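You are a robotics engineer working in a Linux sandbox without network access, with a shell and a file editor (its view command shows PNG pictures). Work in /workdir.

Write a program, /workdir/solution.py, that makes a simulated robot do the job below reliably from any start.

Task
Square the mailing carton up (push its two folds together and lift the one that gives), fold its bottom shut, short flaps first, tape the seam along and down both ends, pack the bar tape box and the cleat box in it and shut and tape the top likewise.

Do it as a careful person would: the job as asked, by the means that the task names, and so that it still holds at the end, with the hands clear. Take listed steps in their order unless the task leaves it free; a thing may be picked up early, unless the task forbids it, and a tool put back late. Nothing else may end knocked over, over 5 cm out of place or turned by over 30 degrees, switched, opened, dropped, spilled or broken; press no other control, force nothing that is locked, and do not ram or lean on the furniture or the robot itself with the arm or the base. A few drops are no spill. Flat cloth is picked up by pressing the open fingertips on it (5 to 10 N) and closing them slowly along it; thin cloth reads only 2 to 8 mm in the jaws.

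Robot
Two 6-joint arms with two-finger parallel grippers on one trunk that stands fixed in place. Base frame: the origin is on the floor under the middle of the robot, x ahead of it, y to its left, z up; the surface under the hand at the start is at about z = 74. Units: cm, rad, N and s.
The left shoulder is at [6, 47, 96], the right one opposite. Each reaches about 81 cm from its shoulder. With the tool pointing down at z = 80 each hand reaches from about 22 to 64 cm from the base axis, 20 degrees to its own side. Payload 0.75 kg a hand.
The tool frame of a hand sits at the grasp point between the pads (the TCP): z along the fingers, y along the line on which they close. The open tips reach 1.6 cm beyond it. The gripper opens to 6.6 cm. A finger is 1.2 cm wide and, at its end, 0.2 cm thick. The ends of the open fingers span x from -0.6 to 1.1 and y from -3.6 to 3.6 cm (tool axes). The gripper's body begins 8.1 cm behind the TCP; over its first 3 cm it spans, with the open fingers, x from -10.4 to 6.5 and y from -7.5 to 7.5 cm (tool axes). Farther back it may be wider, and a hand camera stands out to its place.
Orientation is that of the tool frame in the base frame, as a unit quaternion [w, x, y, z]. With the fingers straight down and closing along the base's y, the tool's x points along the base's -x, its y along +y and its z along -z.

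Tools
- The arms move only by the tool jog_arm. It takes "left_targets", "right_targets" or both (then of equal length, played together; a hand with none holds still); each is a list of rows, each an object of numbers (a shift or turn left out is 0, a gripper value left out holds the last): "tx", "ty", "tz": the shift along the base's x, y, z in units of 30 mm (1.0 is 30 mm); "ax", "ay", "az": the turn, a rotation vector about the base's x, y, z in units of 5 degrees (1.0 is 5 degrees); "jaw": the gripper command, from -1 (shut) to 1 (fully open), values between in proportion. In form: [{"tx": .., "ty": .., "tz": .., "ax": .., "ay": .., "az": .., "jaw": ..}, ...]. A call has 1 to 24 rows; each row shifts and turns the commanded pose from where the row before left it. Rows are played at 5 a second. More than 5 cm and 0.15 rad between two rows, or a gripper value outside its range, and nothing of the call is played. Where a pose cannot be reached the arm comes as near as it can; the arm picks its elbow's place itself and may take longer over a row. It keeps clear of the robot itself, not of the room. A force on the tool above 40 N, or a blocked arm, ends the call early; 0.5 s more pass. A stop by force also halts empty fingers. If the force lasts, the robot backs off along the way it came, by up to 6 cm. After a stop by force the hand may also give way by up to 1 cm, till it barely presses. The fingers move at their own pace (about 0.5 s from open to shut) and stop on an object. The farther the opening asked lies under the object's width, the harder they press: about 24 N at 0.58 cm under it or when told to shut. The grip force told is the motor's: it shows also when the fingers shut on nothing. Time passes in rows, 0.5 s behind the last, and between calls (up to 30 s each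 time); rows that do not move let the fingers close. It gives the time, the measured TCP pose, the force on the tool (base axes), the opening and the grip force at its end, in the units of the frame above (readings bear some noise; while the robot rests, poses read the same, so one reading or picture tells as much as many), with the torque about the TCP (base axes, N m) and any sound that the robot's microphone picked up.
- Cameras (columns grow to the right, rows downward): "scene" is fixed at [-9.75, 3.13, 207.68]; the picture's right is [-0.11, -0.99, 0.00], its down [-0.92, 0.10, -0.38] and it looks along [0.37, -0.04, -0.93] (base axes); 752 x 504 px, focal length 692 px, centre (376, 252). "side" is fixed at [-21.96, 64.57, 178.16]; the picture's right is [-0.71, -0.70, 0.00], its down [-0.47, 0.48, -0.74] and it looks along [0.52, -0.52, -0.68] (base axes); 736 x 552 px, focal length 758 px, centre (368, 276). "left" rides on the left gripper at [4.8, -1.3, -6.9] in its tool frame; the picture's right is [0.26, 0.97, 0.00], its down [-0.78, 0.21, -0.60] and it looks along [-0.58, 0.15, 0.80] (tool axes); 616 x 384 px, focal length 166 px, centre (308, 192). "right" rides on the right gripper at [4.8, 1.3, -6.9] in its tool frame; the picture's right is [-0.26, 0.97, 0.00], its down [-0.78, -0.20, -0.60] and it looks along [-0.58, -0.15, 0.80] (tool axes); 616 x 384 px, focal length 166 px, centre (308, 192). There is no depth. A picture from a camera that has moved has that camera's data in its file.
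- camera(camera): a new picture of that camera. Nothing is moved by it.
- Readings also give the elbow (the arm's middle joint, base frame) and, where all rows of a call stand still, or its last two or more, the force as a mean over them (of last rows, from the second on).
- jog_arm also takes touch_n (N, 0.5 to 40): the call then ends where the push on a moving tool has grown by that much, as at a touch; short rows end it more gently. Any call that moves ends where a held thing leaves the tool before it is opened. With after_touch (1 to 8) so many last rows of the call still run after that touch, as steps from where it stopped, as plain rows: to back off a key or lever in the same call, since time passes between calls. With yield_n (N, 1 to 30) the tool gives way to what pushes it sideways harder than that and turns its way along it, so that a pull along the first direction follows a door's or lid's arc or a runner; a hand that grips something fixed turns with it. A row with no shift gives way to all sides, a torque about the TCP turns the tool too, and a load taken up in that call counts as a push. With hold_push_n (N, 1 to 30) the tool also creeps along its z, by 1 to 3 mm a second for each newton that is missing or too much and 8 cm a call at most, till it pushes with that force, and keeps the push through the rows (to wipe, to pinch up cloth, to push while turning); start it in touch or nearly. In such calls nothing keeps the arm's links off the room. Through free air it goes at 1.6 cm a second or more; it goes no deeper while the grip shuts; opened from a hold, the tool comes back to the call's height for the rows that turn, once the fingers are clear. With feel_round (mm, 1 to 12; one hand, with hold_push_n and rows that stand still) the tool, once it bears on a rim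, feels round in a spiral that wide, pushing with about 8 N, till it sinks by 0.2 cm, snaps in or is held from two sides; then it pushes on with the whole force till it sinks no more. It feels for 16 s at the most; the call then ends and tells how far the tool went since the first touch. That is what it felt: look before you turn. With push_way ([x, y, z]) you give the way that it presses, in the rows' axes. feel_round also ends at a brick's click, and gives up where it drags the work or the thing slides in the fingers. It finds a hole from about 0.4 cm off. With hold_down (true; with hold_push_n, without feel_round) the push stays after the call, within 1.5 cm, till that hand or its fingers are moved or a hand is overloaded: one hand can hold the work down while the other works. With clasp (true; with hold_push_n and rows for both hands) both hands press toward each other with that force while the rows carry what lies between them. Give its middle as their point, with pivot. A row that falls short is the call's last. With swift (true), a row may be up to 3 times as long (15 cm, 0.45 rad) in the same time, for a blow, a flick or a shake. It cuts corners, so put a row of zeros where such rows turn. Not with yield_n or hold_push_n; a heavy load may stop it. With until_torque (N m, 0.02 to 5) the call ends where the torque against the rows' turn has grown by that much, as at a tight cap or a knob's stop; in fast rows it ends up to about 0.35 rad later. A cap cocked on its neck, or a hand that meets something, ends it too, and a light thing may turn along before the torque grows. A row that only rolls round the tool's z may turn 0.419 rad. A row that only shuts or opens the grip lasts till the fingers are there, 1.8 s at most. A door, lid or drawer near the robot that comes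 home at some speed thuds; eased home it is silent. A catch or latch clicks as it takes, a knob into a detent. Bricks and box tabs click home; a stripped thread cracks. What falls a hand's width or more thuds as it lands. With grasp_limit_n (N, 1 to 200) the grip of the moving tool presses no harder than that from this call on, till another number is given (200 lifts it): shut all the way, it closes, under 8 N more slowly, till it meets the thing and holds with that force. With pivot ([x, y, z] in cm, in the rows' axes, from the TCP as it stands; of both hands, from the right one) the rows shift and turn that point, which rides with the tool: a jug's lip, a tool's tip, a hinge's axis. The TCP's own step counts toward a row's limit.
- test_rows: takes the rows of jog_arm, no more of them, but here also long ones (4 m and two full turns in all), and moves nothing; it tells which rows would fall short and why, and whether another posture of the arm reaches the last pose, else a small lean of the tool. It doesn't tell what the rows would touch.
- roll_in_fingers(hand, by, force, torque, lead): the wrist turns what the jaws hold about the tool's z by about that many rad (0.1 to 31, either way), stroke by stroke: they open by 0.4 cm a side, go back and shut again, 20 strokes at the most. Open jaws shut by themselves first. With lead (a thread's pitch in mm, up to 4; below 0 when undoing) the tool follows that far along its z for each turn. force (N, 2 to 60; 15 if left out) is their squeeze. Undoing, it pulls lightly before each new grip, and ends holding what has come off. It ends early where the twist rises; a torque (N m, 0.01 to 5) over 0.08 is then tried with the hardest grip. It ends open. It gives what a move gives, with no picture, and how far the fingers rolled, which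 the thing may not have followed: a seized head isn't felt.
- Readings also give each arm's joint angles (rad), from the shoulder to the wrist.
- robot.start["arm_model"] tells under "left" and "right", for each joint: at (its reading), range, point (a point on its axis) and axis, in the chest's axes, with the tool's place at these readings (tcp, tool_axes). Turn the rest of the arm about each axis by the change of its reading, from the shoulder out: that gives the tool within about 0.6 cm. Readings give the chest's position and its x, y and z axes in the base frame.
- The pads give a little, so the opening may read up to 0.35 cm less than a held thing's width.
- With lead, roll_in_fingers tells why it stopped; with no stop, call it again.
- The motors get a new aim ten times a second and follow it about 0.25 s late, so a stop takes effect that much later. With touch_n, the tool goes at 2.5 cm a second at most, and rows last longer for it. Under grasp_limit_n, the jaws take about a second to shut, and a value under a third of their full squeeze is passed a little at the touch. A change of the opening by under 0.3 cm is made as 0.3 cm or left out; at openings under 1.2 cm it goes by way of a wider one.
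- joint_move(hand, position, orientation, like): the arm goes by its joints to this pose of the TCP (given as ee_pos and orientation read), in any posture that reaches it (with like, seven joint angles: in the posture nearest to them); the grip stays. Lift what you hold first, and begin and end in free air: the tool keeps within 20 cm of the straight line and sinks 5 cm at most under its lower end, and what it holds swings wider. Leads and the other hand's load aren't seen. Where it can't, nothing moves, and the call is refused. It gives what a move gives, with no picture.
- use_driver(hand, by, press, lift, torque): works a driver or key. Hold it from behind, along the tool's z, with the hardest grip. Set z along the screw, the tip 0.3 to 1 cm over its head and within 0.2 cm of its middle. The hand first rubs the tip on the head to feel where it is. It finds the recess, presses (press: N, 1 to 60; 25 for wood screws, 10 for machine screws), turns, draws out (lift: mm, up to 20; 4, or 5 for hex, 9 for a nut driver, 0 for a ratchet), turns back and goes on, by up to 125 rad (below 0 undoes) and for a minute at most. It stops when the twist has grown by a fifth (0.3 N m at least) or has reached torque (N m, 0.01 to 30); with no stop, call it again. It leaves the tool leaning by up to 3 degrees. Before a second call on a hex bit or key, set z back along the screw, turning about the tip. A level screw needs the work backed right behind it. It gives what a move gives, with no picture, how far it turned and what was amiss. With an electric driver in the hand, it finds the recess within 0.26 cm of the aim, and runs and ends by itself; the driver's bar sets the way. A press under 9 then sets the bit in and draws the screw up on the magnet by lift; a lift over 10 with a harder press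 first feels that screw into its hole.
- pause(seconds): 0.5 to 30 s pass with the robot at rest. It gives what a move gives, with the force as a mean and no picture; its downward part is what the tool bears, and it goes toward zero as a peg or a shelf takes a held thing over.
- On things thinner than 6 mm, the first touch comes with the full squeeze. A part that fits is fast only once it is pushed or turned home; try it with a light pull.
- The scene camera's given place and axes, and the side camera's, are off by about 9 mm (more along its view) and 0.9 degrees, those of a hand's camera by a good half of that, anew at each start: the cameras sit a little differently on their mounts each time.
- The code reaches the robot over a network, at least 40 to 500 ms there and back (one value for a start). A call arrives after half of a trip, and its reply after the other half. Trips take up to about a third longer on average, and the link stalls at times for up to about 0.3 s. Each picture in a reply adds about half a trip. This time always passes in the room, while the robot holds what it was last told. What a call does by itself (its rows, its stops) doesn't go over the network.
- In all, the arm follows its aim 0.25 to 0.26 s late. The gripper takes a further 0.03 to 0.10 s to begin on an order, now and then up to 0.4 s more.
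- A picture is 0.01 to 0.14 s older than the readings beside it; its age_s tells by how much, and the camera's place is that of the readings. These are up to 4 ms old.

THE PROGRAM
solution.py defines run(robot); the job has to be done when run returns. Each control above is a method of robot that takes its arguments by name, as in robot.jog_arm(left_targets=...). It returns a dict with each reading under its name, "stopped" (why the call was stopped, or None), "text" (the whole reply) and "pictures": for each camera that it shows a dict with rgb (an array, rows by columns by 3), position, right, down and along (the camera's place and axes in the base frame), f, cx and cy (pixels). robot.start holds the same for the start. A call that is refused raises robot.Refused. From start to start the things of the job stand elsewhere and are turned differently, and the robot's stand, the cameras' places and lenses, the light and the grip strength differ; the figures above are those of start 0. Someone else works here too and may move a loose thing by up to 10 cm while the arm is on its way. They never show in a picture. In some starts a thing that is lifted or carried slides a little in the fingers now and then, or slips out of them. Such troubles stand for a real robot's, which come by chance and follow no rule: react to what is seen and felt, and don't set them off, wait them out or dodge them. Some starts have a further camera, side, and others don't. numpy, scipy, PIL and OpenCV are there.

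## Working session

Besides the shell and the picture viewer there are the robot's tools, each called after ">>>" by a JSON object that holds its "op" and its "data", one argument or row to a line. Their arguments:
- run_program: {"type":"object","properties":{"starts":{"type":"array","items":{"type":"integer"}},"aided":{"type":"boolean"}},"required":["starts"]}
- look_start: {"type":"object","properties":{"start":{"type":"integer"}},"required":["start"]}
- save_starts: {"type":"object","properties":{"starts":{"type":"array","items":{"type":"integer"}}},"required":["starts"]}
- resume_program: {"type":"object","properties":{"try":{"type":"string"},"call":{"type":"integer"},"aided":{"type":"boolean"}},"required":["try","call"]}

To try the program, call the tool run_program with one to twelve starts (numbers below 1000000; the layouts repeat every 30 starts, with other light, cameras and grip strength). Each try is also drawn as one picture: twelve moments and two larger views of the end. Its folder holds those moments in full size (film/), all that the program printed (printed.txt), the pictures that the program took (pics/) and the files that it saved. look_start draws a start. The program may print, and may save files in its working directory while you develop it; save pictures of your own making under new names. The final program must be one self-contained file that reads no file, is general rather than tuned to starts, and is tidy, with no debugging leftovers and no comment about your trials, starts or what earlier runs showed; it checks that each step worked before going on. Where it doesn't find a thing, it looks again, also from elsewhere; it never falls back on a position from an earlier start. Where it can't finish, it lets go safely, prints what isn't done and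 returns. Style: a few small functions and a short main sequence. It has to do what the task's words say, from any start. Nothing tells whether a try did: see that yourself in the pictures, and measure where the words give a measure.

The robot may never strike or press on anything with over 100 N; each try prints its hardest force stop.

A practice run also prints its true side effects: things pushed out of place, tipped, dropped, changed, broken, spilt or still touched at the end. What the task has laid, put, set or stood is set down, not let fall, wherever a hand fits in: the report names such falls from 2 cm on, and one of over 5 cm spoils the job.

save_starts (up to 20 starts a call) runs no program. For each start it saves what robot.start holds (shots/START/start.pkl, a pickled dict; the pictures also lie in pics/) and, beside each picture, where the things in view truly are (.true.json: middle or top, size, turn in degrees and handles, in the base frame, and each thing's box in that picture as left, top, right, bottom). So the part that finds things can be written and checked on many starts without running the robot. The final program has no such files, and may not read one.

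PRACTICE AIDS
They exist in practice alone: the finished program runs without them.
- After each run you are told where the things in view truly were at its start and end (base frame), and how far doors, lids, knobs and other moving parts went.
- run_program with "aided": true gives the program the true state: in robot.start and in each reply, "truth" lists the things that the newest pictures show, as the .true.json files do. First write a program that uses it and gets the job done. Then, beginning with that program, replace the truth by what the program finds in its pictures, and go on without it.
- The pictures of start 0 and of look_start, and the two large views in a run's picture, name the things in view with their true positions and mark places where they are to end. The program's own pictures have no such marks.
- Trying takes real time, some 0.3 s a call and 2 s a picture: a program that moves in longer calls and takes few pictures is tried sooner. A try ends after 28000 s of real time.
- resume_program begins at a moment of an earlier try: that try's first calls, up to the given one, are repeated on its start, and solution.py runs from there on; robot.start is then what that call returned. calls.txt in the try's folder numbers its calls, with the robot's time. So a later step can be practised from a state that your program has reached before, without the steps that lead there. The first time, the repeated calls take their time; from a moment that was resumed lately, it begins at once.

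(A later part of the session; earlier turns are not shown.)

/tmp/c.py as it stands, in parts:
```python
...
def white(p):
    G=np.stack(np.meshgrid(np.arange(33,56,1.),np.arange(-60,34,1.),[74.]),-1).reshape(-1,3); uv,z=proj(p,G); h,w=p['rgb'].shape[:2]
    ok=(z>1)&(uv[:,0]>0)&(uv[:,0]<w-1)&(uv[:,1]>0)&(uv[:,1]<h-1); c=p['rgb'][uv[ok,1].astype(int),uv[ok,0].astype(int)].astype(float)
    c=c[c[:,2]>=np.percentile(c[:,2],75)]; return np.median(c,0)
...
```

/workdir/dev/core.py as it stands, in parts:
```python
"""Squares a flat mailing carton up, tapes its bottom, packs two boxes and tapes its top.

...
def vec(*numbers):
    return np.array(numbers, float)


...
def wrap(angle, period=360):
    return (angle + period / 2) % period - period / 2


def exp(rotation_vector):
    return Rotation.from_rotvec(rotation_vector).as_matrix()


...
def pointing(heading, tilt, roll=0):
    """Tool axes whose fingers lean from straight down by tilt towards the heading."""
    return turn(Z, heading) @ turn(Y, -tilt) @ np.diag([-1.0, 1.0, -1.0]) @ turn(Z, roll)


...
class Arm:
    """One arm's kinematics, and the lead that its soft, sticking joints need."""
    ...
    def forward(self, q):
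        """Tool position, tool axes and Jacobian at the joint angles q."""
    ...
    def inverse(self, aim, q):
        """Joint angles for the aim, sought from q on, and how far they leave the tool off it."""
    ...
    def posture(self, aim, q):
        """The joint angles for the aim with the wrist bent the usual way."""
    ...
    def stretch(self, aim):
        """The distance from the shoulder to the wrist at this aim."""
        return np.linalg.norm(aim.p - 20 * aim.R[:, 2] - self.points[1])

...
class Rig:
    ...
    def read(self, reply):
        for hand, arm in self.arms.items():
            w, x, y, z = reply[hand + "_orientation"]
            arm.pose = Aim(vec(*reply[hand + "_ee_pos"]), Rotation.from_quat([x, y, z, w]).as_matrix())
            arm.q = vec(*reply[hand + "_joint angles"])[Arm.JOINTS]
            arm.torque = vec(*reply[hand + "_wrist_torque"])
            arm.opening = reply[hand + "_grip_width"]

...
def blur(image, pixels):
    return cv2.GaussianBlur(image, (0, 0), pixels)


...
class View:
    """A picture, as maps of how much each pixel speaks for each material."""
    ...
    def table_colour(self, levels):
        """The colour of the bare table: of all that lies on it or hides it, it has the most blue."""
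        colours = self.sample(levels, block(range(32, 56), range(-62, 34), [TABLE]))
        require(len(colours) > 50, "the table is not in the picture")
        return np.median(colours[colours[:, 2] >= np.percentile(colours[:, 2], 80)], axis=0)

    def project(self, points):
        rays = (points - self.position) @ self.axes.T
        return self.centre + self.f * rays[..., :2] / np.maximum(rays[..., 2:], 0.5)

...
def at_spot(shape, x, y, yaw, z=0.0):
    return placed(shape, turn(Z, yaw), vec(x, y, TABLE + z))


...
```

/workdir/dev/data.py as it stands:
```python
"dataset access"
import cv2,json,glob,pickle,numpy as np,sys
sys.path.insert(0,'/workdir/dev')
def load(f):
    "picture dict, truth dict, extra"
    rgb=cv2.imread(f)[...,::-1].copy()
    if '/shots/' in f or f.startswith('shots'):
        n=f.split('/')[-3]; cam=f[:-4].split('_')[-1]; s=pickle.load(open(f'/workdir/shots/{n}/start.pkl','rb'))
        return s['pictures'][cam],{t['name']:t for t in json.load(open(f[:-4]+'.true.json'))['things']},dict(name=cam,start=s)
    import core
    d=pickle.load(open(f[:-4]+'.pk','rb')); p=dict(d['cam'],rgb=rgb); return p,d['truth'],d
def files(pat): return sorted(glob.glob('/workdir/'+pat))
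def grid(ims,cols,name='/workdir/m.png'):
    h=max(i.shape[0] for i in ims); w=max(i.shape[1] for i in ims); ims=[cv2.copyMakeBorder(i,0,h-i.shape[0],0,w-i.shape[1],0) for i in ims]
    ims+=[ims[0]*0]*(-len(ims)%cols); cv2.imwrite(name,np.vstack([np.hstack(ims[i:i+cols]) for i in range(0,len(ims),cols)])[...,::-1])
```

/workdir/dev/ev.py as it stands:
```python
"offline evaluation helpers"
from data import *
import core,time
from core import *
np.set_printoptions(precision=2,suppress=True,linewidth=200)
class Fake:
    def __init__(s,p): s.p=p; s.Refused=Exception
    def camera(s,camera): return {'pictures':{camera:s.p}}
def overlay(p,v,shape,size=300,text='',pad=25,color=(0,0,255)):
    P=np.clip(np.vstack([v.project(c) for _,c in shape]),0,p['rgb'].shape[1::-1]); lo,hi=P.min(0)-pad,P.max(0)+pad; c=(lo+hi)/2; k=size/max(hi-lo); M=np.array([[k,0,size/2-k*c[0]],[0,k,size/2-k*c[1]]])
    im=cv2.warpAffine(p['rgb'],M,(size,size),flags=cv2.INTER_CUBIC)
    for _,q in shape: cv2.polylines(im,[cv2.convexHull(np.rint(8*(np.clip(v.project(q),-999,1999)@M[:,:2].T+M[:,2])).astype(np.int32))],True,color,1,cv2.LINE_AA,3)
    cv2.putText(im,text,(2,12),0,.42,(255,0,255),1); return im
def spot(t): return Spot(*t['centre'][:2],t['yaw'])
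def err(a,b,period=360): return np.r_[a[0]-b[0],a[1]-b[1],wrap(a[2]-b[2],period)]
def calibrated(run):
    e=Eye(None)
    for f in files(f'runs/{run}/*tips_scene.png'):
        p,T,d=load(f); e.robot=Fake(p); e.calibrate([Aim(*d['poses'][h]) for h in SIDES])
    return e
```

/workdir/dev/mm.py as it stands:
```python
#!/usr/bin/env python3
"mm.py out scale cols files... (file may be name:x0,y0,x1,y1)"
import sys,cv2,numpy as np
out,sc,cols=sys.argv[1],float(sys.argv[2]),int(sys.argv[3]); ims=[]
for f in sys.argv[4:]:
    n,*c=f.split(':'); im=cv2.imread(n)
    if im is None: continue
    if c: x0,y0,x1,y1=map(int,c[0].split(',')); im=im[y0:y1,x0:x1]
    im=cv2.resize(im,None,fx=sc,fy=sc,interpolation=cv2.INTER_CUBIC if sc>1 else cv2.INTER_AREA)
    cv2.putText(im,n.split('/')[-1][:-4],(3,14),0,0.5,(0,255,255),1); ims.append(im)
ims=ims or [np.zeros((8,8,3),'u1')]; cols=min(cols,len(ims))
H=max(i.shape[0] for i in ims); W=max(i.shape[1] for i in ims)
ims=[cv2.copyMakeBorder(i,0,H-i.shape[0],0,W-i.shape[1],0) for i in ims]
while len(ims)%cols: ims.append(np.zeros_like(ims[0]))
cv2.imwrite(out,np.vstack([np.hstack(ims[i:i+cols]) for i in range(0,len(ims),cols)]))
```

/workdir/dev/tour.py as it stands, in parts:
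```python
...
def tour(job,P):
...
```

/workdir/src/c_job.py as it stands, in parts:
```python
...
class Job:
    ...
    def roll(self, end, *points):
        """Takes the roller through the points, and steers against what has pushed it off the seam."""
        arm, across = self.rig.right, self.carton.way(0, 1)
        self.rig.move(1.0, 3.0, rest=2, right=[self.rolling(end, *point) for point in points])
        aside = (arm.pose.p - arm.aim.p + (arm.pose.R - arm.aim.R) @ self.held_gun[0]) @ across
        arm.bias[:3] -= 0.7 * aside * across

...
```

```bash
cd /workdir; cat > dev/t2.py <<'E'
from ev import *
from scipy.optimize import least_squares
def arm(n,h):
    s=pickle.load(open(f'/workdir/shots/{n}/start.pkl','rb')); return Arm(s['arm_model'][h],vec(*s['chest position']))
def grav(a,q):
    # crude gravity torques: masses at elbow, wrist, tool
    R,shift,P,A=np.eye(3),np.zeros(3),[],[]
    for point,axis,joint in zip(a.points,a.axes,exp(a.axes*(q-a.rest)[:,None])):
        P.append(R@point+shift); A.append(R@axis); shift,R=shift+R@(point-joint@point),R@joint
    p=R@a.tool+shift; T=R@a.tool_axes
    ms=[((P[1]+P[2])/2,.8,1),((P[2]+P[4])/2,.7,2),(p-12*T[:,2]-0.5*T[:,0],.9,5)]
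    return np.array([sum(np.cross(c-P[i],-9.8*m*Z)@A[i]/100 for c,m,j in ms if j>=i) for i in range(6)])
if __name__=='__main__':
  for n in (13,20,9):
    rows=[r for r in pickle.load(open(f'runs/103_start{n}/tour.pkl','rb')) if r['box'] and np.linalg.norm(r['box']['centre']-r['pose'][0])<5]
    a=arm(n,'left'); print(n,len(rows),'fk err',np.abs([a.forward(r['q'])[0]-r['pose'][0] for r in rows]).max(0))
    J=[a.forward(r['q'])[2] for r in rows]; G=[grav(a,r['q']) for r in rows]
    def res(x,mode):
        out=[]
        for r,j,g in zip(rows,J,G):
            dq=np.radians(x[6:12]*(mode>0)+x[12:18]*np.tanh(g/0.05)*(mode in(2,4))+x[18:24]*g*(mode in(3,4)))
            d=j@dq; p=r['pose'][0]+d[:3]; R=exp(d[3:])@r['pose'][1]
            c=p+R@x[:3]; B=R@exp(x[3:6])
            b=r['box']; tilt=np.degrees(np.arccos(abs(B[2,2]))); yaw=np.degrees(np.arctan2(B[1,0],B[0,0]))
            out.append(np.r_[c-b['centre'],(tilt-min(b['tilt'],180-b['tilt']))*.1,wrap(yaw-b['yaw'],180)*.1*np.hypot(B[0,0],B[1,0])])
        return np.array(out)
    for mode in range(5):
        best=None
        for t in (-.5,0,.5):
            s=least_squares(lambda x:np.r_[res(x,mode).ravel(),.02*x[6:]],np.r_[0,0,1,0,t,0,np.zeros(18)],loss='soft_l1',f_scale=.2)
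            if best is None or s.cost<best.cost: best=s
        s=best; print(' mode',mode,'rms',np.sqrt((res(s.x,mode)**2).mean(0)),'box',s.x[:6],'\n    off',s.x[6:12],'play',s.x[12:18],'comp',s.x[18:])
E
python3 dev/t2.py
```

```text
13 34 fk err [0.07 0.09 0.08]
 mode 0 rms [0.92 0.76 0.76 0.21 0.13] box [ 1.24 -0.36  2.08  0.01  0.02  0.03] 
    off [0. 0. 0. 0. 0. 0.] play [0. 0. 0. 0. 0. 0.] comp [0. 0. 0. 0. 0. 0.]
 mode 1 rms [0.41 0.29 0.51 0.12 0.1 ] box [1.45 0.07 2.15 0.   0.04 0.01] 
    off [ 1.19 -0.1   0.17 -3.09 -0.43  1.87] play [0. 0. 0. 0. 0. 0.] comp [0. 0. 0. 0. 0. 0.]
 mode 2 rms [0.41 0.29 0.51 0.12 0.1 ] box [ 1.43  0.09  2.17 -0.    0.04  0.02] 
    off [ 1.18 -0.07  0.09 -3.05 -0.45  2.17] play [-0.   -0.07  0.09 -0.01  0.16  0.6 ] comp [0. 0. 0. 0. 0. 0.]
 mode 3 rms [0.42 0.3  0.49 0.12 0.1 ] box [1.43 0.07 2.13 0.   0.04 0.02] 
    off [ 1.17  0.25 -1.03 -3.02 -0.64  2.32] play [-0.  0. -0. -0.  0.  0.] comp [ 0.   -0.06  0.39 -0.5  -0.26  0.92]
 mode 4 rms [0.41 0.3  0.49 0.12 0.1 ] box [ 1.41  0.08  2.15 -0.    0.04  0.03] 
    off [ 1.16  0.12 -0.43 -3.   -0.72  2.57] play [ 0.    0.12 -0.43  0.04  0.27  0.72] comp [-0.   -0.06  0.35 -0.56 -0.9   0.13]
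20 34 fk err [0.07 0.06 0.08]
 mode 0 rms [0.44 0.7  0.35 0.11 0.09] box [-0.28 -0.33  1.33 -0.    0.03  0.01] 
    off [0. 0. 0. 0. 0. 0.] play [0. 0. 0. 0. 0. 0.] comp [0. 0. 0. 0. 0. 0.]
 mode 1 rms [0.09 0.08 0.05 0.03 0.04] box [-0.22  0.05  1.47 -0.    0.03 -0.03] 
    off [ 0.98 -0.12  0.15 -1.55 -1.25 -0.03] play [0. 0. 0. 0. 0. 0.] comp [0. 0. 0. 0. 0. 0.]
 mode 2 rms [0.09 0.08 0.05 0.03 0.04] box [-0.22  0.05  1.46 -0.    0.03 -0.02] 
    off [ 0.98 -0.06  0.08 -1.53 -1.26  0.03] play [ 0.   -0.06  0.08 -0.05  0.03  0.03] comp [0. 0. 0. 0. 0. 0.]
 mode 3 rms [0.09 0.08 0.05 0.03 0.04] box [-0.23  0.04  1.5  -0.    0.03 -0.02] 
    off [ 0.98 -0.23 -0.12 -1.53 -1.32  0.5 ] play [ 0. -0.  0.  0.  0.  0.] comp [-0.    0.    0.1   0.22  0.2   0.  ]
 mode 4 rms [0.08 0.08 0.05 0.03 0.04] box [-0.23  0.05  1.5  -0.    0.03 -0.02] 
    off [ 0.98 -0.1  -0.08 -1.54 -1.33  0.56] play [ 0.   -0.1  -0.08 -0.19  0.01 -0.03] comp [ 0.   -0.    0.11  0.63  0.11  0.1 ]
9 32 fk err [0.09 0.05 0.08]
 mode 0 rms [0.32 0.47 0.43 0.26 0.31] box [ 0.62  0.06  2.28  0.    0.16 -0.05] 
    off [0. 0. 0. 0. 0. 0.] play [0. 0. 0. 0. 0. 0.] comp [0. 0. 0. 0. 0. 0.]
 mode 1 rms [0.25 0.35 0.37 0.24 0.28] box [ 0.56 -0.02  2.26 -0.    0.15 -0.03] 
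    off [-0.42  0.13 -0.12  0.84  0.59 -0.1 ] play [0. 0. 0. 0. 0. 0.] comp [0. 0. 0. 0. 0. 0.]
 mode 2 rms [0.25 0.35 0.37 0.24 0.28] box [ 0.57 -0.03  2.28 -0.    0.16 -0.03] 
    off [-0.41  0.05 -0.07  0.82  0.57 -0.13] play [-0.    0.05 -0.07 -0.02  0.14  0.34] comp [0. 0. 0. 0. 0. 0.]
 mode 3 rms [0.25 0.34 0.37 0.23 0.28] box [ 0.56 -0.01  2.18 -0.    0.15 -0.02] 
    off [-0.42  0.59  0.56  0.84  0.85  0.5 ] play [-0. -0.  0.  0.  0.  0.] comp [-0.   -0.03 -0.26 -0.28  0.05 -0.03]
 mode 4 rms [0.24 0.34 0.37 0.24 0.28] box [ 0.57 -0.01  2.17 -0.    0.15 -0.03] 
    off [-0.4   0.33  0.35  0.81  0.7   0.35] play [-0.    0.33  0.35 -0.1   0.5   0.21] comp [ 0.   -0.04 -0.31 -0.09 -1.3  -0.18]
```

```bash
cd /workdir; cat > dev/t3.py <<'E'
from t2 import *
for n,off in ((13,[1.19,-0.1,0.17,-3.09,-0.43,1.87]),(9,[-0.42,0.13,-0.12,0.84,0.59,-0.1])):
    rows=[r for r in pickle.load(open(f'runs/103_start{n}/tour.pkl','rb')) if r['box']]
    a=arm(n,'left'); o=[]
    for r in rows:
        d=a.forward(r['q'])[2]@np.radians(off); p=r['pose'][0]+d[:3]; R=exp(d[3:])@r['pose'][1]
        o.append(R.T@(r['box']['centre']-p))
    print(n); print(np.round(np.array(o).T,1))
E
python3 dev/t3.py
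```

```text
13
[[-0.1  0.1  0.1  0.1  0.5  0.6  0.7  1.3  1.   1.1  1.5  1.5  1.4  1.4  1.4  1.4  1.4  1.3  1.5  1.7  1.7  1.7  1.8  1.6  1.6  1.7  1.7  1.9  1.9  1.6  1.9  1.7  1.8  1.6]
 [-0.  -0.1  0.   0.1  0.1 -0.2  0.2  0.1  0.   0.2  0.1 -0.   0.  -0.1  0.1  0.   0.1  0.2 -0.   0.1  0.1  0.  -0.   0.1  0.1  0.   0.2  0.1  0.   0.2  0.1  0.  -0.   0.2]
 [ 1.4  1.5  1.5  1.3  1.5  1.5  1.6  1.8  1.8  1.8  1.9  2.   2.   1.9  2.   2.1  2.1  2.1  2.1  2.4  2.3  2.3  2.3  2.3  2.3  2.3  2.4  2.8  2.6  2.7  2.4  2.6  2.6  2.7]]
9
[[-0.4 -0.4 -0.4 -0.  -0.1 -0.1  0.3  0.4  0.3  0.3  0.4  0.4  0.3  0.3  0.7  0.7  0.6  0.7  0.8  0.9  0.8  0.7  0.8  0.8  0.7  0.6  0.8  0.7  0.8  0.8  1.1  1.1 16.1 13.7]
 [ 0.1  0.1  0.  -0.   0.  -0.   0.  -0.1  0.  -0.1 -0.  -0.1 -0.1  0.1  0.   0.1  0.  -0.  -0.  -0.1 -0.  -0.1 -0.   0.   0.1  0.  -0.1 -0.1 -0.  -0.2 -0.2  0.  16.2 -6.2]
 [ 1.4  1.3  1.4  1.5  1.6  1.5  2.1  2.3  2.2  2.2  2.2  2.2  2.2  2.2  2.4  2.3  2.3  2.4  2.3  2.4  2.5  2.3  2.4  2.3  2.4  2.4  2.4  2.4  2.3  2.4  2.5  2.8  4.7 12.7]]
```

```bash
cd /workdir
python3 dev/mm.py m.png 1 2 runs/103_start20/t_left_01.png runs/103_start20/t_left_04.png runs/103_start20/t_right_02.png runs/103_start20/t_right_05.png runs/103_start9/t_left_03.png runs/103_start13/t_right_07.png
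```

```text
(no output)
```

View /workdir/m.png

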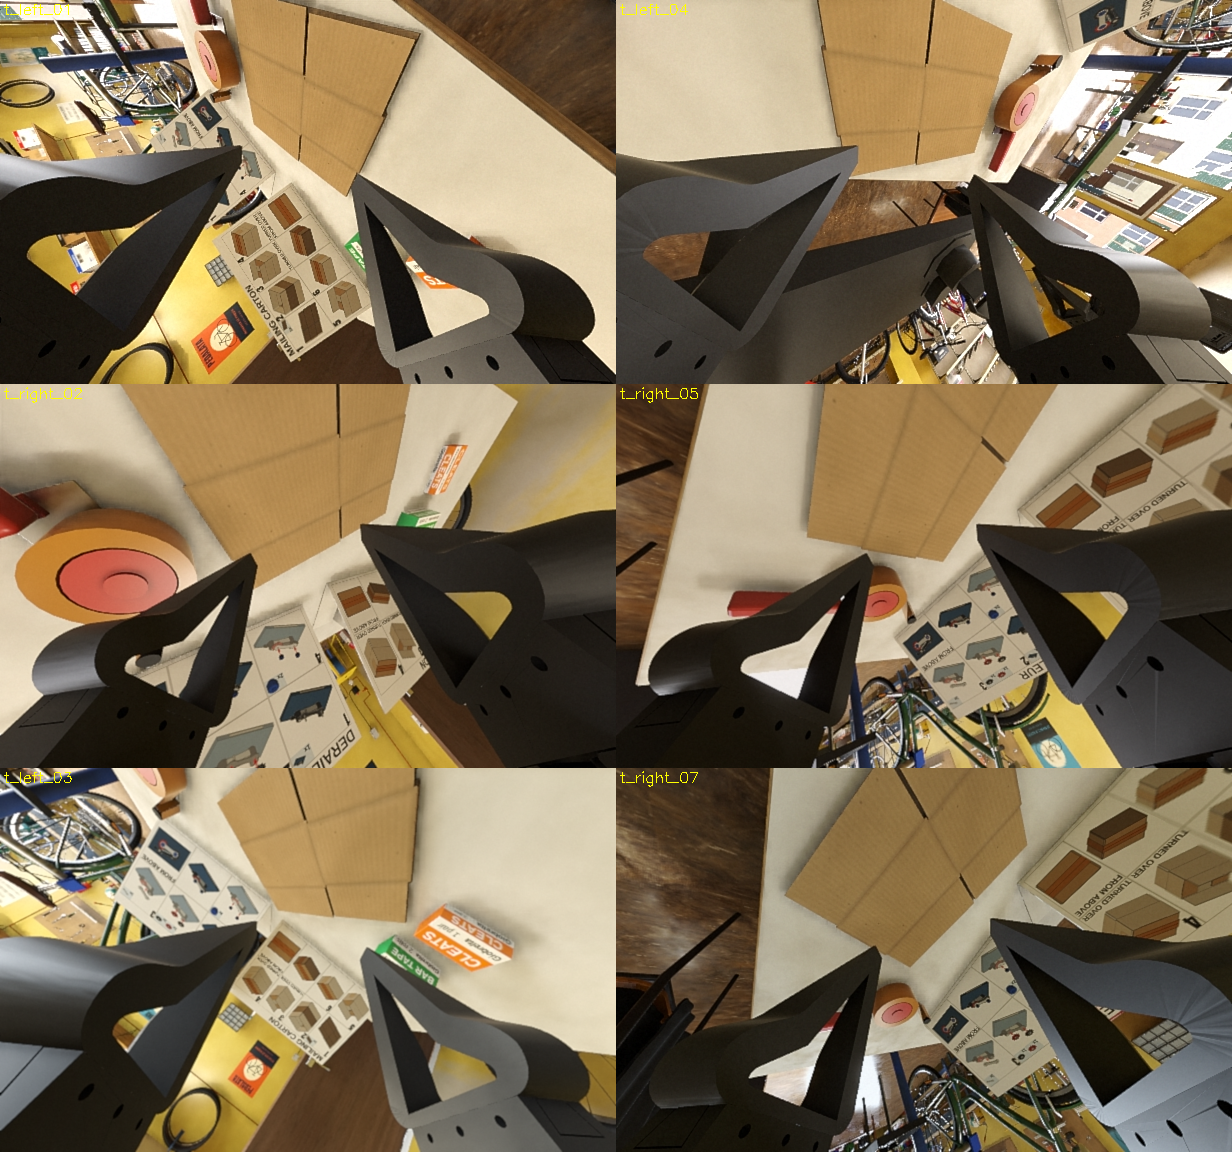

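```bash
cd /workdir; cat > dev/t4.py <<'E'
from t2 import *
def lying(angle,dims=(12.1,11.5,10.0,0.0)):
    L,S,H,g=dims
    x,z=WIDTH*cos(angle),WIDTH*sin(angle)
    c=vec((-10,BOARD),(10,BOARD),(10+x,z+BOARD),(x-10,z+BOARD)); out=[]
    for i in range(4):
        a,b=c[i],c[i-3]; u=(b-a)/np.linalg.norm(b-a); n=vec(u[1],-u[0])*BOARD; h=(L,S)[i%2]; e=u*(10-H)
        out.append(('card',np.array([(p[0],s*h,p[1]) for p in (a+e,b-e,a+n+e,b+n-e) for s in(-1,1)])))
    return out
def edges(p,v):
    rgb=blur(p['rgb'].astype(np.float32),0.7); white=np.exp(v.table_colour(np.log(rgb+6)))-6
    w=rgb[...,0]/white[0]-rgb[...,2]/white[2]
    k=np.ones((5,5)); hi,lo=cv2.dilate(w,k),cv2.erode(w,k); d=w-(hi+lo)/2
    ok=(cv2.dilate(v.pale,k)>.9)&(cv2.dilate(v.card,k)>.9)&(hi-lo>.12)
    out=[]
    for ax in (0,1):
        n=np.roll(d,-1,1-ax); m=ok&(d*n<0); m[-1]=m[:,-1]=0; r,c=np.nonzero(m); P=np.c_[c,r].astype(float); P[:,ax]+=d[m]/(d[m]-n[m]); out.append(P)
    return np.vstack(out)
def sd(v,shape,P):
    ds=[]
    for _,c in shape:
        q=v.project(c); h=q[cv2.convexHull(q.astype(np.float32),returnPoints=False)[:,0]]; e=np.roll(h,-1,0)-h; n=e[:,::-1]*(1,-1)/np.linalg.norm(e,axis=1)[:,None]
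        ds.append((P@n.T-(h*n).sum(1)).max(1))
    return np.min(ds,0)
class Obs:
    def __init__(s,f,n):
        s.p,s.T,d=load(f); s.name=d['name']; s.v=View(s.p); s.E=edges(s.p,s.v); s.pos,s.axes=s.v.position,s.v.axes
        if s.name in SIDES: s.J=arm(n,s.name).forward(d['q'])[2]; s.tcp=d['pose'][0]; s.R=d['pose'][1]
    def set(s,x):
        i={'left':0,'right':12,'scene':24}[s.name]
        pos,A=s.pos+x[i:i+3]@s.axes,exp(np.radians(x[i+3:i+6])).T@s.axes
        if i<24:
            d=s.J@np.radians(x[i+6:i+12]); R=exp(d[3:]); pos,A=s.tcp+d[:3]+R@(pos-s.tcp),A@R.T
        s.v.position,s.v.axes=pos,A
PRIOR=np.r_[[.35]*6,1,.4,.4,2,1.5,2,[.35]*6,1,.4,.4,2,1.5,2,[.8]*6,3,3,5]
def solve(O,flat,dims=None,verbose=0):
    x=np.zeros(33+(4 if dims is not None else 0)); pr=np.r_[PRIOR,[.5]*(len(x)-33)]
    def shape(x): return at_spot(lying(2,vec(12.1,11.5,10,0)+(x[33:] if len(x)>33 else 0)),*(vec(*flat)+x[30:33]))
    for sc in (12,6,3,1.5,.7):
        sh=shape(x); P=[]
        for o in O: o.set(x); e=o.E[np.abs(sd(o.v,sh,o.E))<3*sc+1]; P.append(e[::max(1,len(e)//150)])
        def res(x):
            sh=shape(x); r=[]
            for o,p in zip(O,P): o.set(x); r.append(sd(o.v,sh,p)-(x[36] if len(x)>33 else 0))
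            r=np.concatenate(r)/sc; return np.r_[np.sign(r)*np.sqrt(np.log1p(r*r))*.4,x/pr]
        s=least_squares(res,x,max_nfev=6,x_scale=pr); x=s.x
    sh=shape(x); rs=[]
    for o in O: o.set(x); r=sd(o.v,sh,o.E); rs.append(r[np.abs(r)<2])
    return x,sh,rs,np.sqrt(np.diag(np.linalg.inv(s.jac.T@s.jac)))
if __name__=='__main__':
  for n in (20,13,9):
    O=[Obs(f,n) for f in files(f'runs/103_start{n}/t_*.png')+files(f'runs/103_start{n}/*survey_scene.png')]
    true=spot(O[-1].T['mailing carton']); t=time.time(); x,sh,rs,sig=solve(O,true,dims=1)
    print(n,'t %.0f'%(time.time()-t),'flat',x[30:33],'dims',x[33:]); 
    for k,i in(('left',0),('right',12)): print('  ',k,'cam',x[i:i+6],'off',x[i+6:i+12],'sig',sig[i+6:i+12])
    print('   scene',x[24:30],'\n   n',[len(r) for r in rs],'\n   rms',np.array([r.std() for r in rs]))
    if n==20:
        ims=[]
        for o in O[:12]:
            im=cv2.resize(o.p['rgb'][:220,100:516],None,fx=1,fy=1).copy()
            for p in o.E: cv2.circle(im,(int(p[0]-99.5),int(p[1]+.5)),0,(255,0,0) if abs(sd(o.v,sh,p[None])[0])>1 else (0,0,255))
            ims.append(im)
        grid(ims,3)
E
python3 dev/t4.py
```

```text
20 t 5 flat [-0.42  0.21 -0.47] dims [ 0.1   0.32 -0.22 -0.21]
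   left cam [ 0.46  0.16 -0.18  0.27 -0.18 -0.1 ] off [ 1.14  0.2  -0.03 -1.67 -1.19 -1.55] sig [0.06 0.17 0.22 0.06 0.07 0.37]
   right cam [ 0.04  0.28 -0.43 -0.14  0.39  0.29] off [-1.2   0.15 -0.35  2.96  2.64  0.79] sig [0.15 0.2  0.17 0.05 0.07 0.38]
   scene [ 0.54  0.    1.44 -0.67  0.75  0.97] 
   n [536, 395, 418, 503, 450, 525, 569, 550, 469, 513, 540, 636, 429, 626, 560, 494, 520, 575, 937] 
   rms [0.38 0.25 0.49 0.51 0.3  0.38 0.25 0.69 0.29 0.53 0.4  0.52 0.38 0.54 0.36 0.62 0.24 0.38 0.6 ]
13 t 5 flat [0.43 0.2  0.51] dims [-0.02  0.15 -0.32 -0.08]
   left cam [-0.21  0.18 -0.05 -0.14  0.12  0.07] off [ 0.57  0.14  0.14 -2.97 -0.24  0.91] sig [0.06 0.17 0.23 0.05 0.09 0.37]
   right cam [-0.35 -0.42  0.12  0.04 -0.59 -0.47] off [ 0.9  -0.17  0.13 -1.67 -1.78 -1.82] sig [0.17 0.18 0.17 0.04 0.06 0.38]
   scene [ 0.15 -0.15 -0.84  0.57 -0.07  0.38] 
   n [398, 624, 396, 498, 462, 455, 481, 414, 376, 581, 463, 600, 676, 641, 559, 726, 614, 630, 652] 
   rms [0.6  0.67 0.48 0.36 0.31 0.62 0.58 0.37 0.42 0.23 0.38 0.25 0.42 0.35 0.35 0.61 0.36 0.23 0.59]
9 t 5 flat [-0.05  0.55  0.59] dims [ 0.03  0.26 -0.23 -0.49]
   left cam [-0.21 -0.16 -0.41  0.23  0.08 -0.  ] off [-0.62  0.26  0.02  0.81  0.45  1.41] sig [0.05 0.12 0.15 0.04 0.07 0.38]
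   right cam [ 0.01  0.46 -0.47 -0.29 -0.03  0.05] off [-0.45 -0.05 -0.1   3.38 -0.79  1.39] sig [0.14 0.18 0.16 0.05 0.06 0.38]
   scene [ 0.31  0.33 -0.32 -0.63  0.21 -0.77] 
   n [484, 511, 416, 528, 593, 587, 598, 576, 454, 638, 635, 627, 609, 627, 648, 448, 648, 735, 830] 
   rms [0.46 0.23 0.27 0.3  0.27 0.26 0.23 0.29 0.24 0.84 0.41 0.33 0.39 0.35 0.42 0.53 0.46 0.66 0.69]
```

View /workdir/m.png

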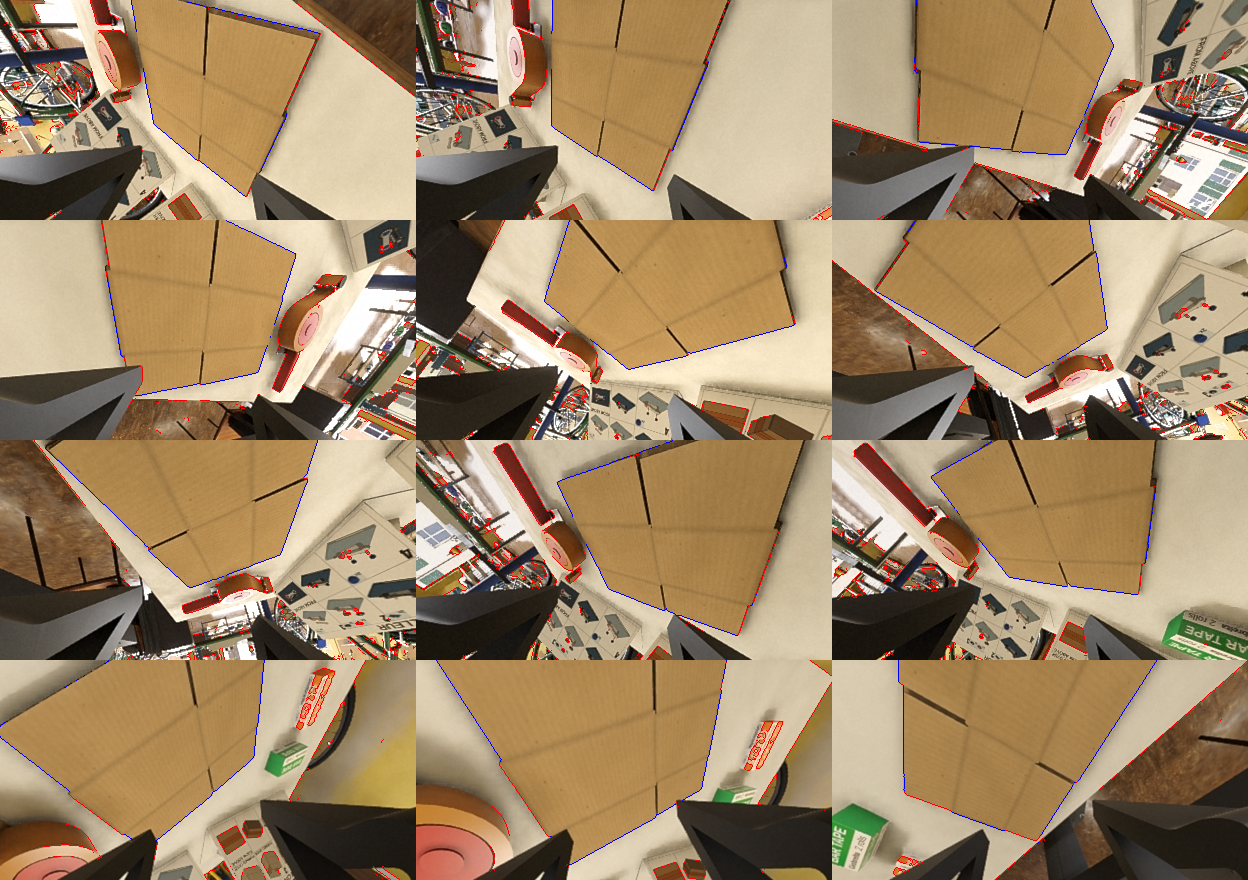

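```bash
cd /workdir; python3 dev/mm.py m.png 3 2 runs/103_start20/t_left_01.png:230,0,440,200 runs/103_start20/t_left_05.png:230,0,440,200;  python3 - <<'E'
import pickle,numpy as np
for n in (9,13,20):
    T=pickle.load(open(f'/workdir/runs/103_start{n}/t_right_09.pk','rb'))['all']; c=T['mailing carton']; a=np.radians(c['yaw']); R=np.array([[np.cos(a),np.sin(a),0],[-np.sin(a),np.cos(a),0],[0,0,1]])
    print(n,{k[15:]:(tuple(np.round(R@(np.array(t['centre'])-(*c['centre'][:2],74)),1).tolist()),t['now']) for k,t in T.items() if 'now' in t})
E
```

```text
9 {'left bottom flap': ((-2.9, -8.3, 0.8), 0.0), 'front bottom flap': ((0.1, -8.7, 0.2), 0.0), 'left wall': ((-3.0, -0.0, 0.8), 2.0), 'back bottom flap': ((14.0, -8.6, 1.1), 0.0), 'back wall': ((14.0, 0.0, 1.1), 178.0), 'left top flap': ((-3.0, 8.2, 0.8), 0.0), 'front top flap': ((-0.0, 8.6, 0.2), 0.0), 'back top flap': ((14.0, 8.7, 1.1), 0.0)}
13 {'back bottom flap': ((14.1, -8.6, 1.1), 0.0), 'back wall': ((14.0, 0.1, 1.1), 178.0), 'front bottom flap': ((0.1, -8.6, 0.2), 0.0), 'left bottom flap': ((-2.9, -8.3, 0.8), 0.0), 'left wall': ((-2.9, -0.1, 0.8), 2.0), 'back top flap': ((14.0, 8.7, 1.1), 0.0), 'front top flap': ((0.0, 8.6, 0.2), 0.0), 'left top flap': ((-3.0, 8.2, 0.8), 0.0), 'right bottom flap': ((17.1, -8.2, 0.4), -0.0), 'right wall': ((17.1, 0.1, 0.4), 2.0), 'right top flap': ((17.0, 8.3, 0.4), -0.0)}
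20 {'back bottom flap': ((14.0, -8.6, 1.1), 0.0), 'back wall': ((14.0, 0.1, 1.1), 178.0), 'front bottom flap': ((0.0, -8.6, 0.2), 0.0), 'left bottom flap': ((-3.0, -8.2, 0.8), 0.0), 'right bottom flap': ((17.0, -8.2, 0.4), -0.0), 'left wall': ((-3.0, 0.0, 0.8), 2.0), 'right wall': ((17.0, 0.1, 0.4), 2.0), 'back top flap': ((13.9, 8.7, 1.1), 0.0), 'front top flap': ((-0.0, 8.6, 0.2), 0.0), 'left top flap': ((-3.0, 8.3, 0.8), 0.0)}
```

View /workdir/m.png

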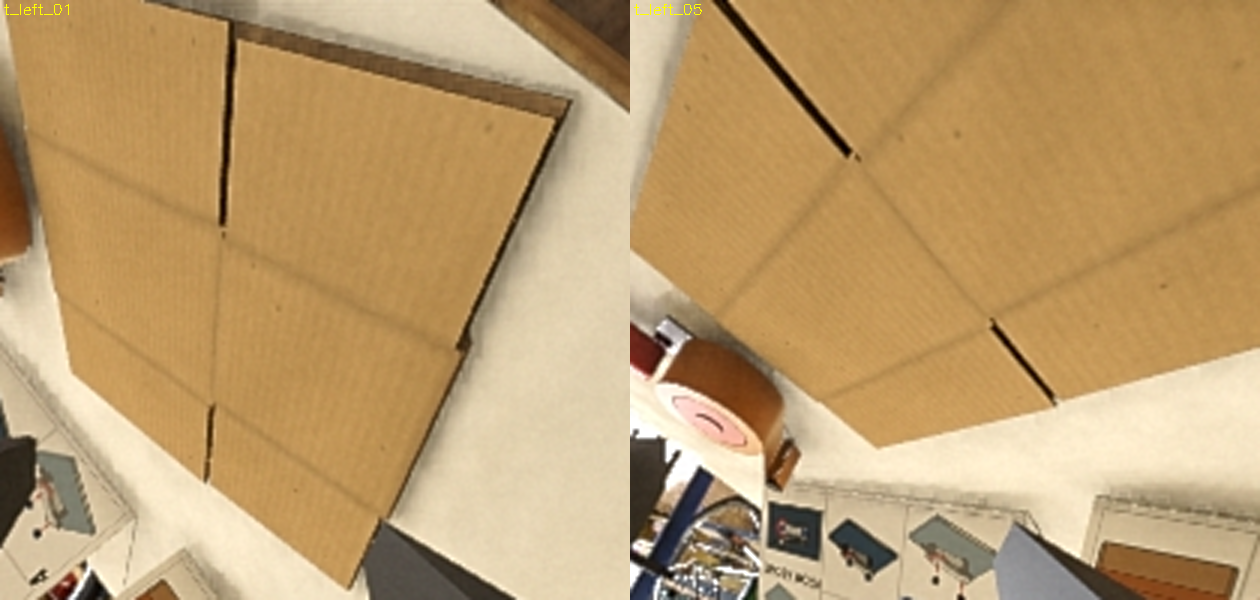

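```bash
cd /workdir; cat > dev/t5.py <<'E'
import t4
from t4 import *
def lying(angle,dims):
    L,S,il,is_,iw,g=dims
    x,z=WIDTH*cos(angle),WIDTH*sin(angle)
    c=vec((-10,BOARD),(10,BOARD),(10+x,z+BOARD),(x-10,z+BOARD)); out=[]
    for i in range(4):
        a,b=c[i],c[i-3]; u=(b-a)/np.linalg.norm(b-a); n=vec(u[1],-u[0])*BOARD
        for h,e in (((L,il),(S,is_))[i%2],(5.05,iw)):
            out.append(('card',np.array([(p[0],s*h,p[1]) for p in (a+e*u,b-e*u,a+n+e*u,b+n-e*u) for s in(-1,1)])))
    return out
def edges(p,v):
    w=blur(p['rgb'].astype(np.float32),0.5)[...,2]
    k=np.ones((5,5)); hi,lo=cv2.dilate(w,k),cv2.erode(w,k); d=w-(hi+lo)/2
    ok=(cv2.dilate(v.pale,k)>.9)&(cv2.dilate(v.card,np.ones((7,7)))>.9)&(lo<.7*hi)
    out=[]
    for ax in (0,1):
        n=np.roll(d,-1,1-ax); m=ok&(d*n<0)&(np.abs(d-n)>.2*(hi-lo)); m[-1]=m[:,-1]=0; r,c=np.nonzero(m); P=np.c_[c,r].astype(float); P[:,ax]+=d[m]/(d[m]-n[m]); out.append(P)
    return np.vstack(out)
t4.edges=edges
D0=vec(12.2,11.7,.3,.3,0,0)
def solve(O,flat,D,free,fixflat=False,x0=None,scales=(12,6,3,1.5,.7,.5)):
    x=np.zeros(39) if x0 is None else x0.copy(); pr=np.r_[PRIOR,[.5 if free else 1e-3]*6]
    if fixflat: pr[30:33]=.05,.05,.4
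    def shape(x): return at_spot(lying(2,D+x[33:]),*(vec(*flat)+x[30:33]))
    for sc in scales:
        sh=shape(x); P=[]
        for o in O: o.set(x); e=o.E[np.abs(sd(o.v,sh,o.E))<3*sc+1]; P.append(e[::max(1,len(e)//150)])
        def res(x):
            sh=shape(x); r=[]
            for o,p in zip(O,P): o.set(x); r.append(sd(o.v,sh,p)-x[38]-D[5])
            r=np.concatenate(r)/sc; return np.r_[np.sign(r)*np.sqrt(np.log1p(r*r))*.4,x/pr]
        s=least_squares(res,x,max_nfev=5,x_scale=pr); x=s.x
    sh=shape(x); rs=[]
    for o in O: o.set(x); r=sd(o.v,sh,o.E); rs.append(r[np.abs(r)<2])
    return x,sh,rs
def show(n,x,rs):
    print(n,'flat',x[30:33],'dims',D0+x[33:],'scene',x[24:30],'rms %.2f'%np.mean([r.std() for r in rs]))
    for k,i in(('left',0),('right',12)): print('  ',k,'cam',x[i:i+6],'off',x[i+6:i+12])
if __name__=='__main__':
  for n in (20,13,9):
    O=[Obs(f,n) for f in files(f'runs/103_start{n}/t_*.png')+files(f'runs/103_start{n}/*survey_scene.png')]
    true=spot(O[-1].T['mailing carton']); x,sh,rs=solve(O,true,D0,1); show(n,x,rs)
E
python3 dev/t5.py
```

```text
20 flat [-0.32 -0.29 -0.52] dims [12.19 11.81  0.33  0.32 -0.08 -0.1 ] scene [ 1.15 -0.48  2.07 -0.71  0.64  0.92] rms 0.43
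   left cam [ 0.54  0.02  0.02  0.31 -0.25 -0.16] off [ 1.23  0.22 -0.26 -1.64 -1.19 -1.61]
   right cam [ 0.17  0.49 -0.45  0.01  0.33  0.17] off [-1.69  0.41 -0.38  2.98  2.62  0.56]
13 flat [0.4  0.39 0.71] dims [12.14 11.74  0.29  0.31 -0.07 -0.07] scene [-0.1  -0.05 -1.13  0.6  -0.    0.37] rms 0.39
   left cam [-0.25  0.28 -0.35 -0.24  0.17  0.14] off [ 0.53  0.25  0.08 -2.95 -0.21  1.04]
   right cam [-0.39 -0.37  0.07  0.08 -0.58 -0.46] off [ 1.17 -0.05 -0.1  -1.7  -1.7  -1.66]
9 flat [0.18 0.28 0.42] dims [12.19 11.78  0.28  0.27 -0.09 -0.49] scene [ 0.04  0.04 -0.34 -0.59  0.32 -0.67] rms 0.34
   left cam [-0.21 -0.28 -0.4   0.15  0.06 -0.04] off [-0.62  0.19 -0.01  0.79  0.36  1.25]
   right cam [ 0.01  0.26 -0.45 -0.53 -0.05  0.01] off [-0.8  -0.34  0.1   3.4  -0.8   1.23]
```

```bash
cd /workdir; cat > dev/t6.py <<'E'
from t5 import *
import json
rng=np.random.default_rng(0)
A={h:arm(0,h) for h in SIDES}; S0=pickle.load(open('/workdir/shots/0/start.pkl','rb'))
CAM={'left':(vec(4.8,-1.3,-6.9),np.array([[.26,.97,0],[-.78,.21,-.6],[-.58,.15,.8]])),'right':(vec(4.8,1.3,-6.9),np.array([[-.26,.97,0],[-.78,-.2,-.6],[-.58,-.15,.8]]))}
flats=[]
for n in range(30):
    p,T,d=load(f'/workdir/shots/{n}/pics/000_scene.png'); flats.append((spot(T['mailing carton']),p))
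flats=flats[::3]
def outline(s):
    P=[];D=[]
    for x in np.linspace(-9,23,5): P+=[s.at(x,12,.5),s.at(x,-12,.5)]; D+=[s.way(1)]*2
    for y in np.linspace(-11,11,4): P+=[s.at(-10,y,.5),s.at(24,y,.5)]; D+=[s.way(0,1)]*2
    return np.array(P),np.array(D)
def info(name,pos,axes,f,c,J,tcp,s,sig):
    P,D=outline(s); i={'left':0,'right':12,'scene':24}[name]; H=np.zeros((len(P),33))
    r=(P-pos)@axes.T; u=c+f*r[:,:2]/r[:,2:]
    ok=(r[:,2]>5)&(u[:,0]>20)&(u[:,0]<2*c[0]-20)&(u[:,1]>5)&(u[:,1]<(145 if i<24 else 500))
    for k in np.nonzero(ok)[0]:
        G=f/r[k,2]*np.array([[1,0,-r[k,0]/r[k,2]],[0,1,-r[k,1]/r[k,2]]]); t=G@axes@D[k]; g=vec(t[1],-t[0])/np.linalg.norm(t)@G; w=g@axes
        H[k,i:i+3]=-g; H[k,i+3:i+6]=-np.radians(np.cross(r[k],g))
        if i<24: H[k,i+6:i+12]=-np.radians(w@J[:3]+np.cross(P[k]-tcp,w)@J[3:])
        H[k,30:32]=w[:2]; H[k,32]=np.radians(np.cross(P[k]-s.at(),w)[2])
    return H.T@H/sig**2,ok.sum()
def mk(t): return Aim(vec(*t[:3]),pointing(*t[3:]))
C={h:[] for h in SIDES}; q0={h:A[h].inverse(Aim(vec(30,40*s,103),pointing(-25*s,10)),A[h].rest)[0] for h,s in SIDES.items()}
for h,side in SIDES.items():
    while len(C[h])<500:
        ang=[int(rng.integers(-14,5)*10*side),int(rng.integers(0,13)*5),int(rng.integers(-12,13)*10)]; R=pointing(*ang)
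        p=np.round(vec(45,-21,74)+rng.normal(0,3,3)*(1,1,0)-R@vec(3,0,rng.uniform(20,36))); a=Aim(p,R)
        if p[2]<91 or p[2]>112 or p[0]>49 or p[0]<20 or (p-12*R[:,2])[0]>49 or (p-20*R[:,2])[0]<14 or A[h].stretch(a)>56: continue
        try: q=A[h].posture(a,q0[h])
        except Trouble: continue
        if q[4]<.35 or q[1]>1.1 or (np.minimum(q-A[h].limits[:,0],A[h].limits[:,1]-q)<.15).any() or abs(q[3])>1.7 or abs(q[5])>2.6: continue
        I=[info(h,p+R@CAM[h][0],CAM[h][1]@R.T,166,vec(308,192),A[h].forward(q)[2],p,s,.6) for s,_ in flats]
        if min(n for _,n in I)>=7: C[h].append((tuple(int(v) for v in p)+tuple(ang),np.array([i for i,_ in I]),q))
base=[];M=[]
for s,p in flats:
    ax=np.array([p[k] for k in('right','down','along')]); base.append(np.diag(PRIOR**-2.)+info('scene',p['position'],ax,p['f'],vec(p['cx'],p['cy']),None,None,s,.6)[0]); m=[]
    for h,t,L in(('left',(40,5,85,-64,52,0),2),('left',(33,-3,76,0,48,90),2),('left',(40,-14,88,-64,52,0),2),('left',(38,-1,83,-90,90,0),2),('right',(42,-35,76,90,55,90),2),('right',(42,-16,95,80,10,0),2),('right',(45,-22,110,0,20,0),20),('right',(25,-16,105,0,40,0),20)):
        a=mk(t); q=A[h].inverse(a,q0[h])[0]; J=A[h].forward(q)[2]; i=0 if h=='left' else 12; e=np.zeros((3,33)); tip=a.p+L*a.R[:,2]
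        e[:,i+6:i+12]=np.radians(J[:3]+np.cross(J[3:].T,tip-a.p).T)
        r=tip-p['position']; Pr=np.eye(3)-np.outer(r,Z)/r[2]; e[:,24:27]=-Pr@ax.T; e[:,27:30]=-np.radians(Pr@np.cross(ax,r).T); m.append(e)
    M.append(np.vstack(m))
base=np.array(base);M=np.array(M)
def cost(I): return np.sqrt(np.einsum('nij,njk,nik->',M,np.linalg.inv(I),M)/M.shape[0]/8)
print('prior',cost(base))
for N in(4,6):
    ch={h:list(range(N)) for h in SIDES}
    for it in range(3):
        for h in SIDES:
            for k in range(N):
                I=base+sum(C[g][j][1] for g in SIDES for kk,j in enumerate(ch[g]) if (g,kk)!=(h,k))
                ch[h][k]=int(np.argmin([cost(I+c[1])+(j in ch[h] and j!=ch[h][k]) for j,c in enumerate(C[h])]))
    I=base+sum(C[g][j][1] for g in SIDES for j in ch[g]); print(N,cost(I),np.sqrt(np.diagonal(np.linalg.inv(I),0,1,2).mean(0)))
    for h in SIDES:
        for j in sorted(ch[h],key=lambda j:C[h][j][2][5]): print('  ',h,C[h][j][0],C[h][j][2])
E
time python3 dev/t6.py
```

```text
Traceback (most recent call last):
  File "/workdir/dev/t6.py", line 8, in <module>
    p,T,d=load(f'/workdir/shots/{n}/pics/000_scene.png'); flats.append((spot(T['mailing carton']),p))
                                                                             ~^^^^^^^^^^^^^^^^^^
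KeyError: 'mailing carton'

real	0m0.663s
user	0m0.694s
sys	0m0.102s
```

```bash
cd /workdir; python3 - <<'E'
s=open('dev/t6.py').read()
s=s.replace("flats.append((spot(T['mailing carton']),p))","\n    if 'mailing carton' in T: flats.append((spot(T['mailing carton']),p))").replace("flats=flats[::3]","flats=flats[::2]; print(len(flats))")
open('dev/t6.py','w').write(s)
E
time python3 dev/t6.py
```

```text
13
prior 2.2168449891663196
4 0.1746891674036659 [0.11 0.11 0.11 0.13 0.24 0.29 0.06 0.19 0.26 0.05 0.08 0.38 0.11 0.1  0.07 0.15 0.23 0.29 0.17 0.14 0.13 0.04 0.09 0.4  0.62 0.64 0.29 0.32 0.31 0.23 0.1  0.12 0.18]
   left (46, 4, 92, -100, 60, -10) [ 0.54  0.68  1.36  1.21  1.04 -1.67]
   left (37, -13, 94, -70, 45, 30) [ 1.06  0.72  1.07  0.21  0.58 -0.81]
   left (44, 7, 93, -80, 50, -120) [0.61 0.41 1.7  1.1  0.65 0.53]
   left (24, -5, 104, -30, 35, 0) [ 1.4   0.39  1.21 -0.5   1.16  0.99]
   right (46, -25, 97, 110, 10, -60) [ 0.43  0.34  1.41  0.18  1.37 -2.57]
   right (40, -54, 96, 80, 50, 80) [-0.61  0.22  1.88  0.77  1.53 -0.85]
   right (32, -28, 96, 20, 35, 30) [ 0.78 -0.37  2.42 -0.45  0.57  1.27]
   right (30, -6, 91, -40, 55, -30) [ 1.35  0.76  1.2  -0.82  1.71  1.64]
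6 0.15493129627214872 [0.08 0.08 0.08 0.09 0.22 0.28 0.04 0.1  0.12 0.04 0.05 0.37 0.09 0.07 0.05 0.1  0.23 0.29 0.11 0.09 0.09 0.03 0.05 0.36 0.62 0.64 0.28 0.32 0.31 0.2  0.07 0.08 0.13]
   left (37, 7, 96, -70, 55, 40) [ 0.77  0.16  2.02  1.43  0.37 -2.39]
   left (46, 4, 92, -100, 60, -10) [ 0.54  0.68  1.36  1.21  1.04 -1.67]
   left (25, 2, 97, -50, 40, 120) [ 1.27  0.12  1.89 -0.52  0.53 -1.32]
   left (47, 3, 99, -100, 45, -50) [ 0.61  0.65  1.02  0.76  1.2  -0.46]
   left (42, 5, 92, -70, 50, -120) [0.73 0.38 1.79 1.18 0.4  0.62]
   left (30, -15, 91, -30, 50, 30) [ 1.38  0.84  0.98 -0.86  0.86  0.76]
   right (46, -25, 97, 110, 10, -60) [ 0.43  0.34  1.41  0.18  1.37 -2.57]
   right (27, -45, 96, 60, 55, 0) [-0.76 -0.39  2.63  0.95  1.36 -2.25]
   right (35, -29, 97, 50, 45, -20) [ 0.35 -0.35  2.45  0.86  0.49 -1.54]
   right (44, -50, 91, 80, 50, 120) [-0.47  0.35  1.88  0.85  1.36 -0.16]
   right (29, -20, 91, 10, 40, -10) [ 1.18 -0.05  2.35 -1.01  0.69  1.58]
   right (30, -6, 91, -40, 55, -30) [ 1.35  0.76  1.2  -0.82  1.71  1.64]
real	1m48.184s
user	1m47.522s
sys	0m0.199s
```

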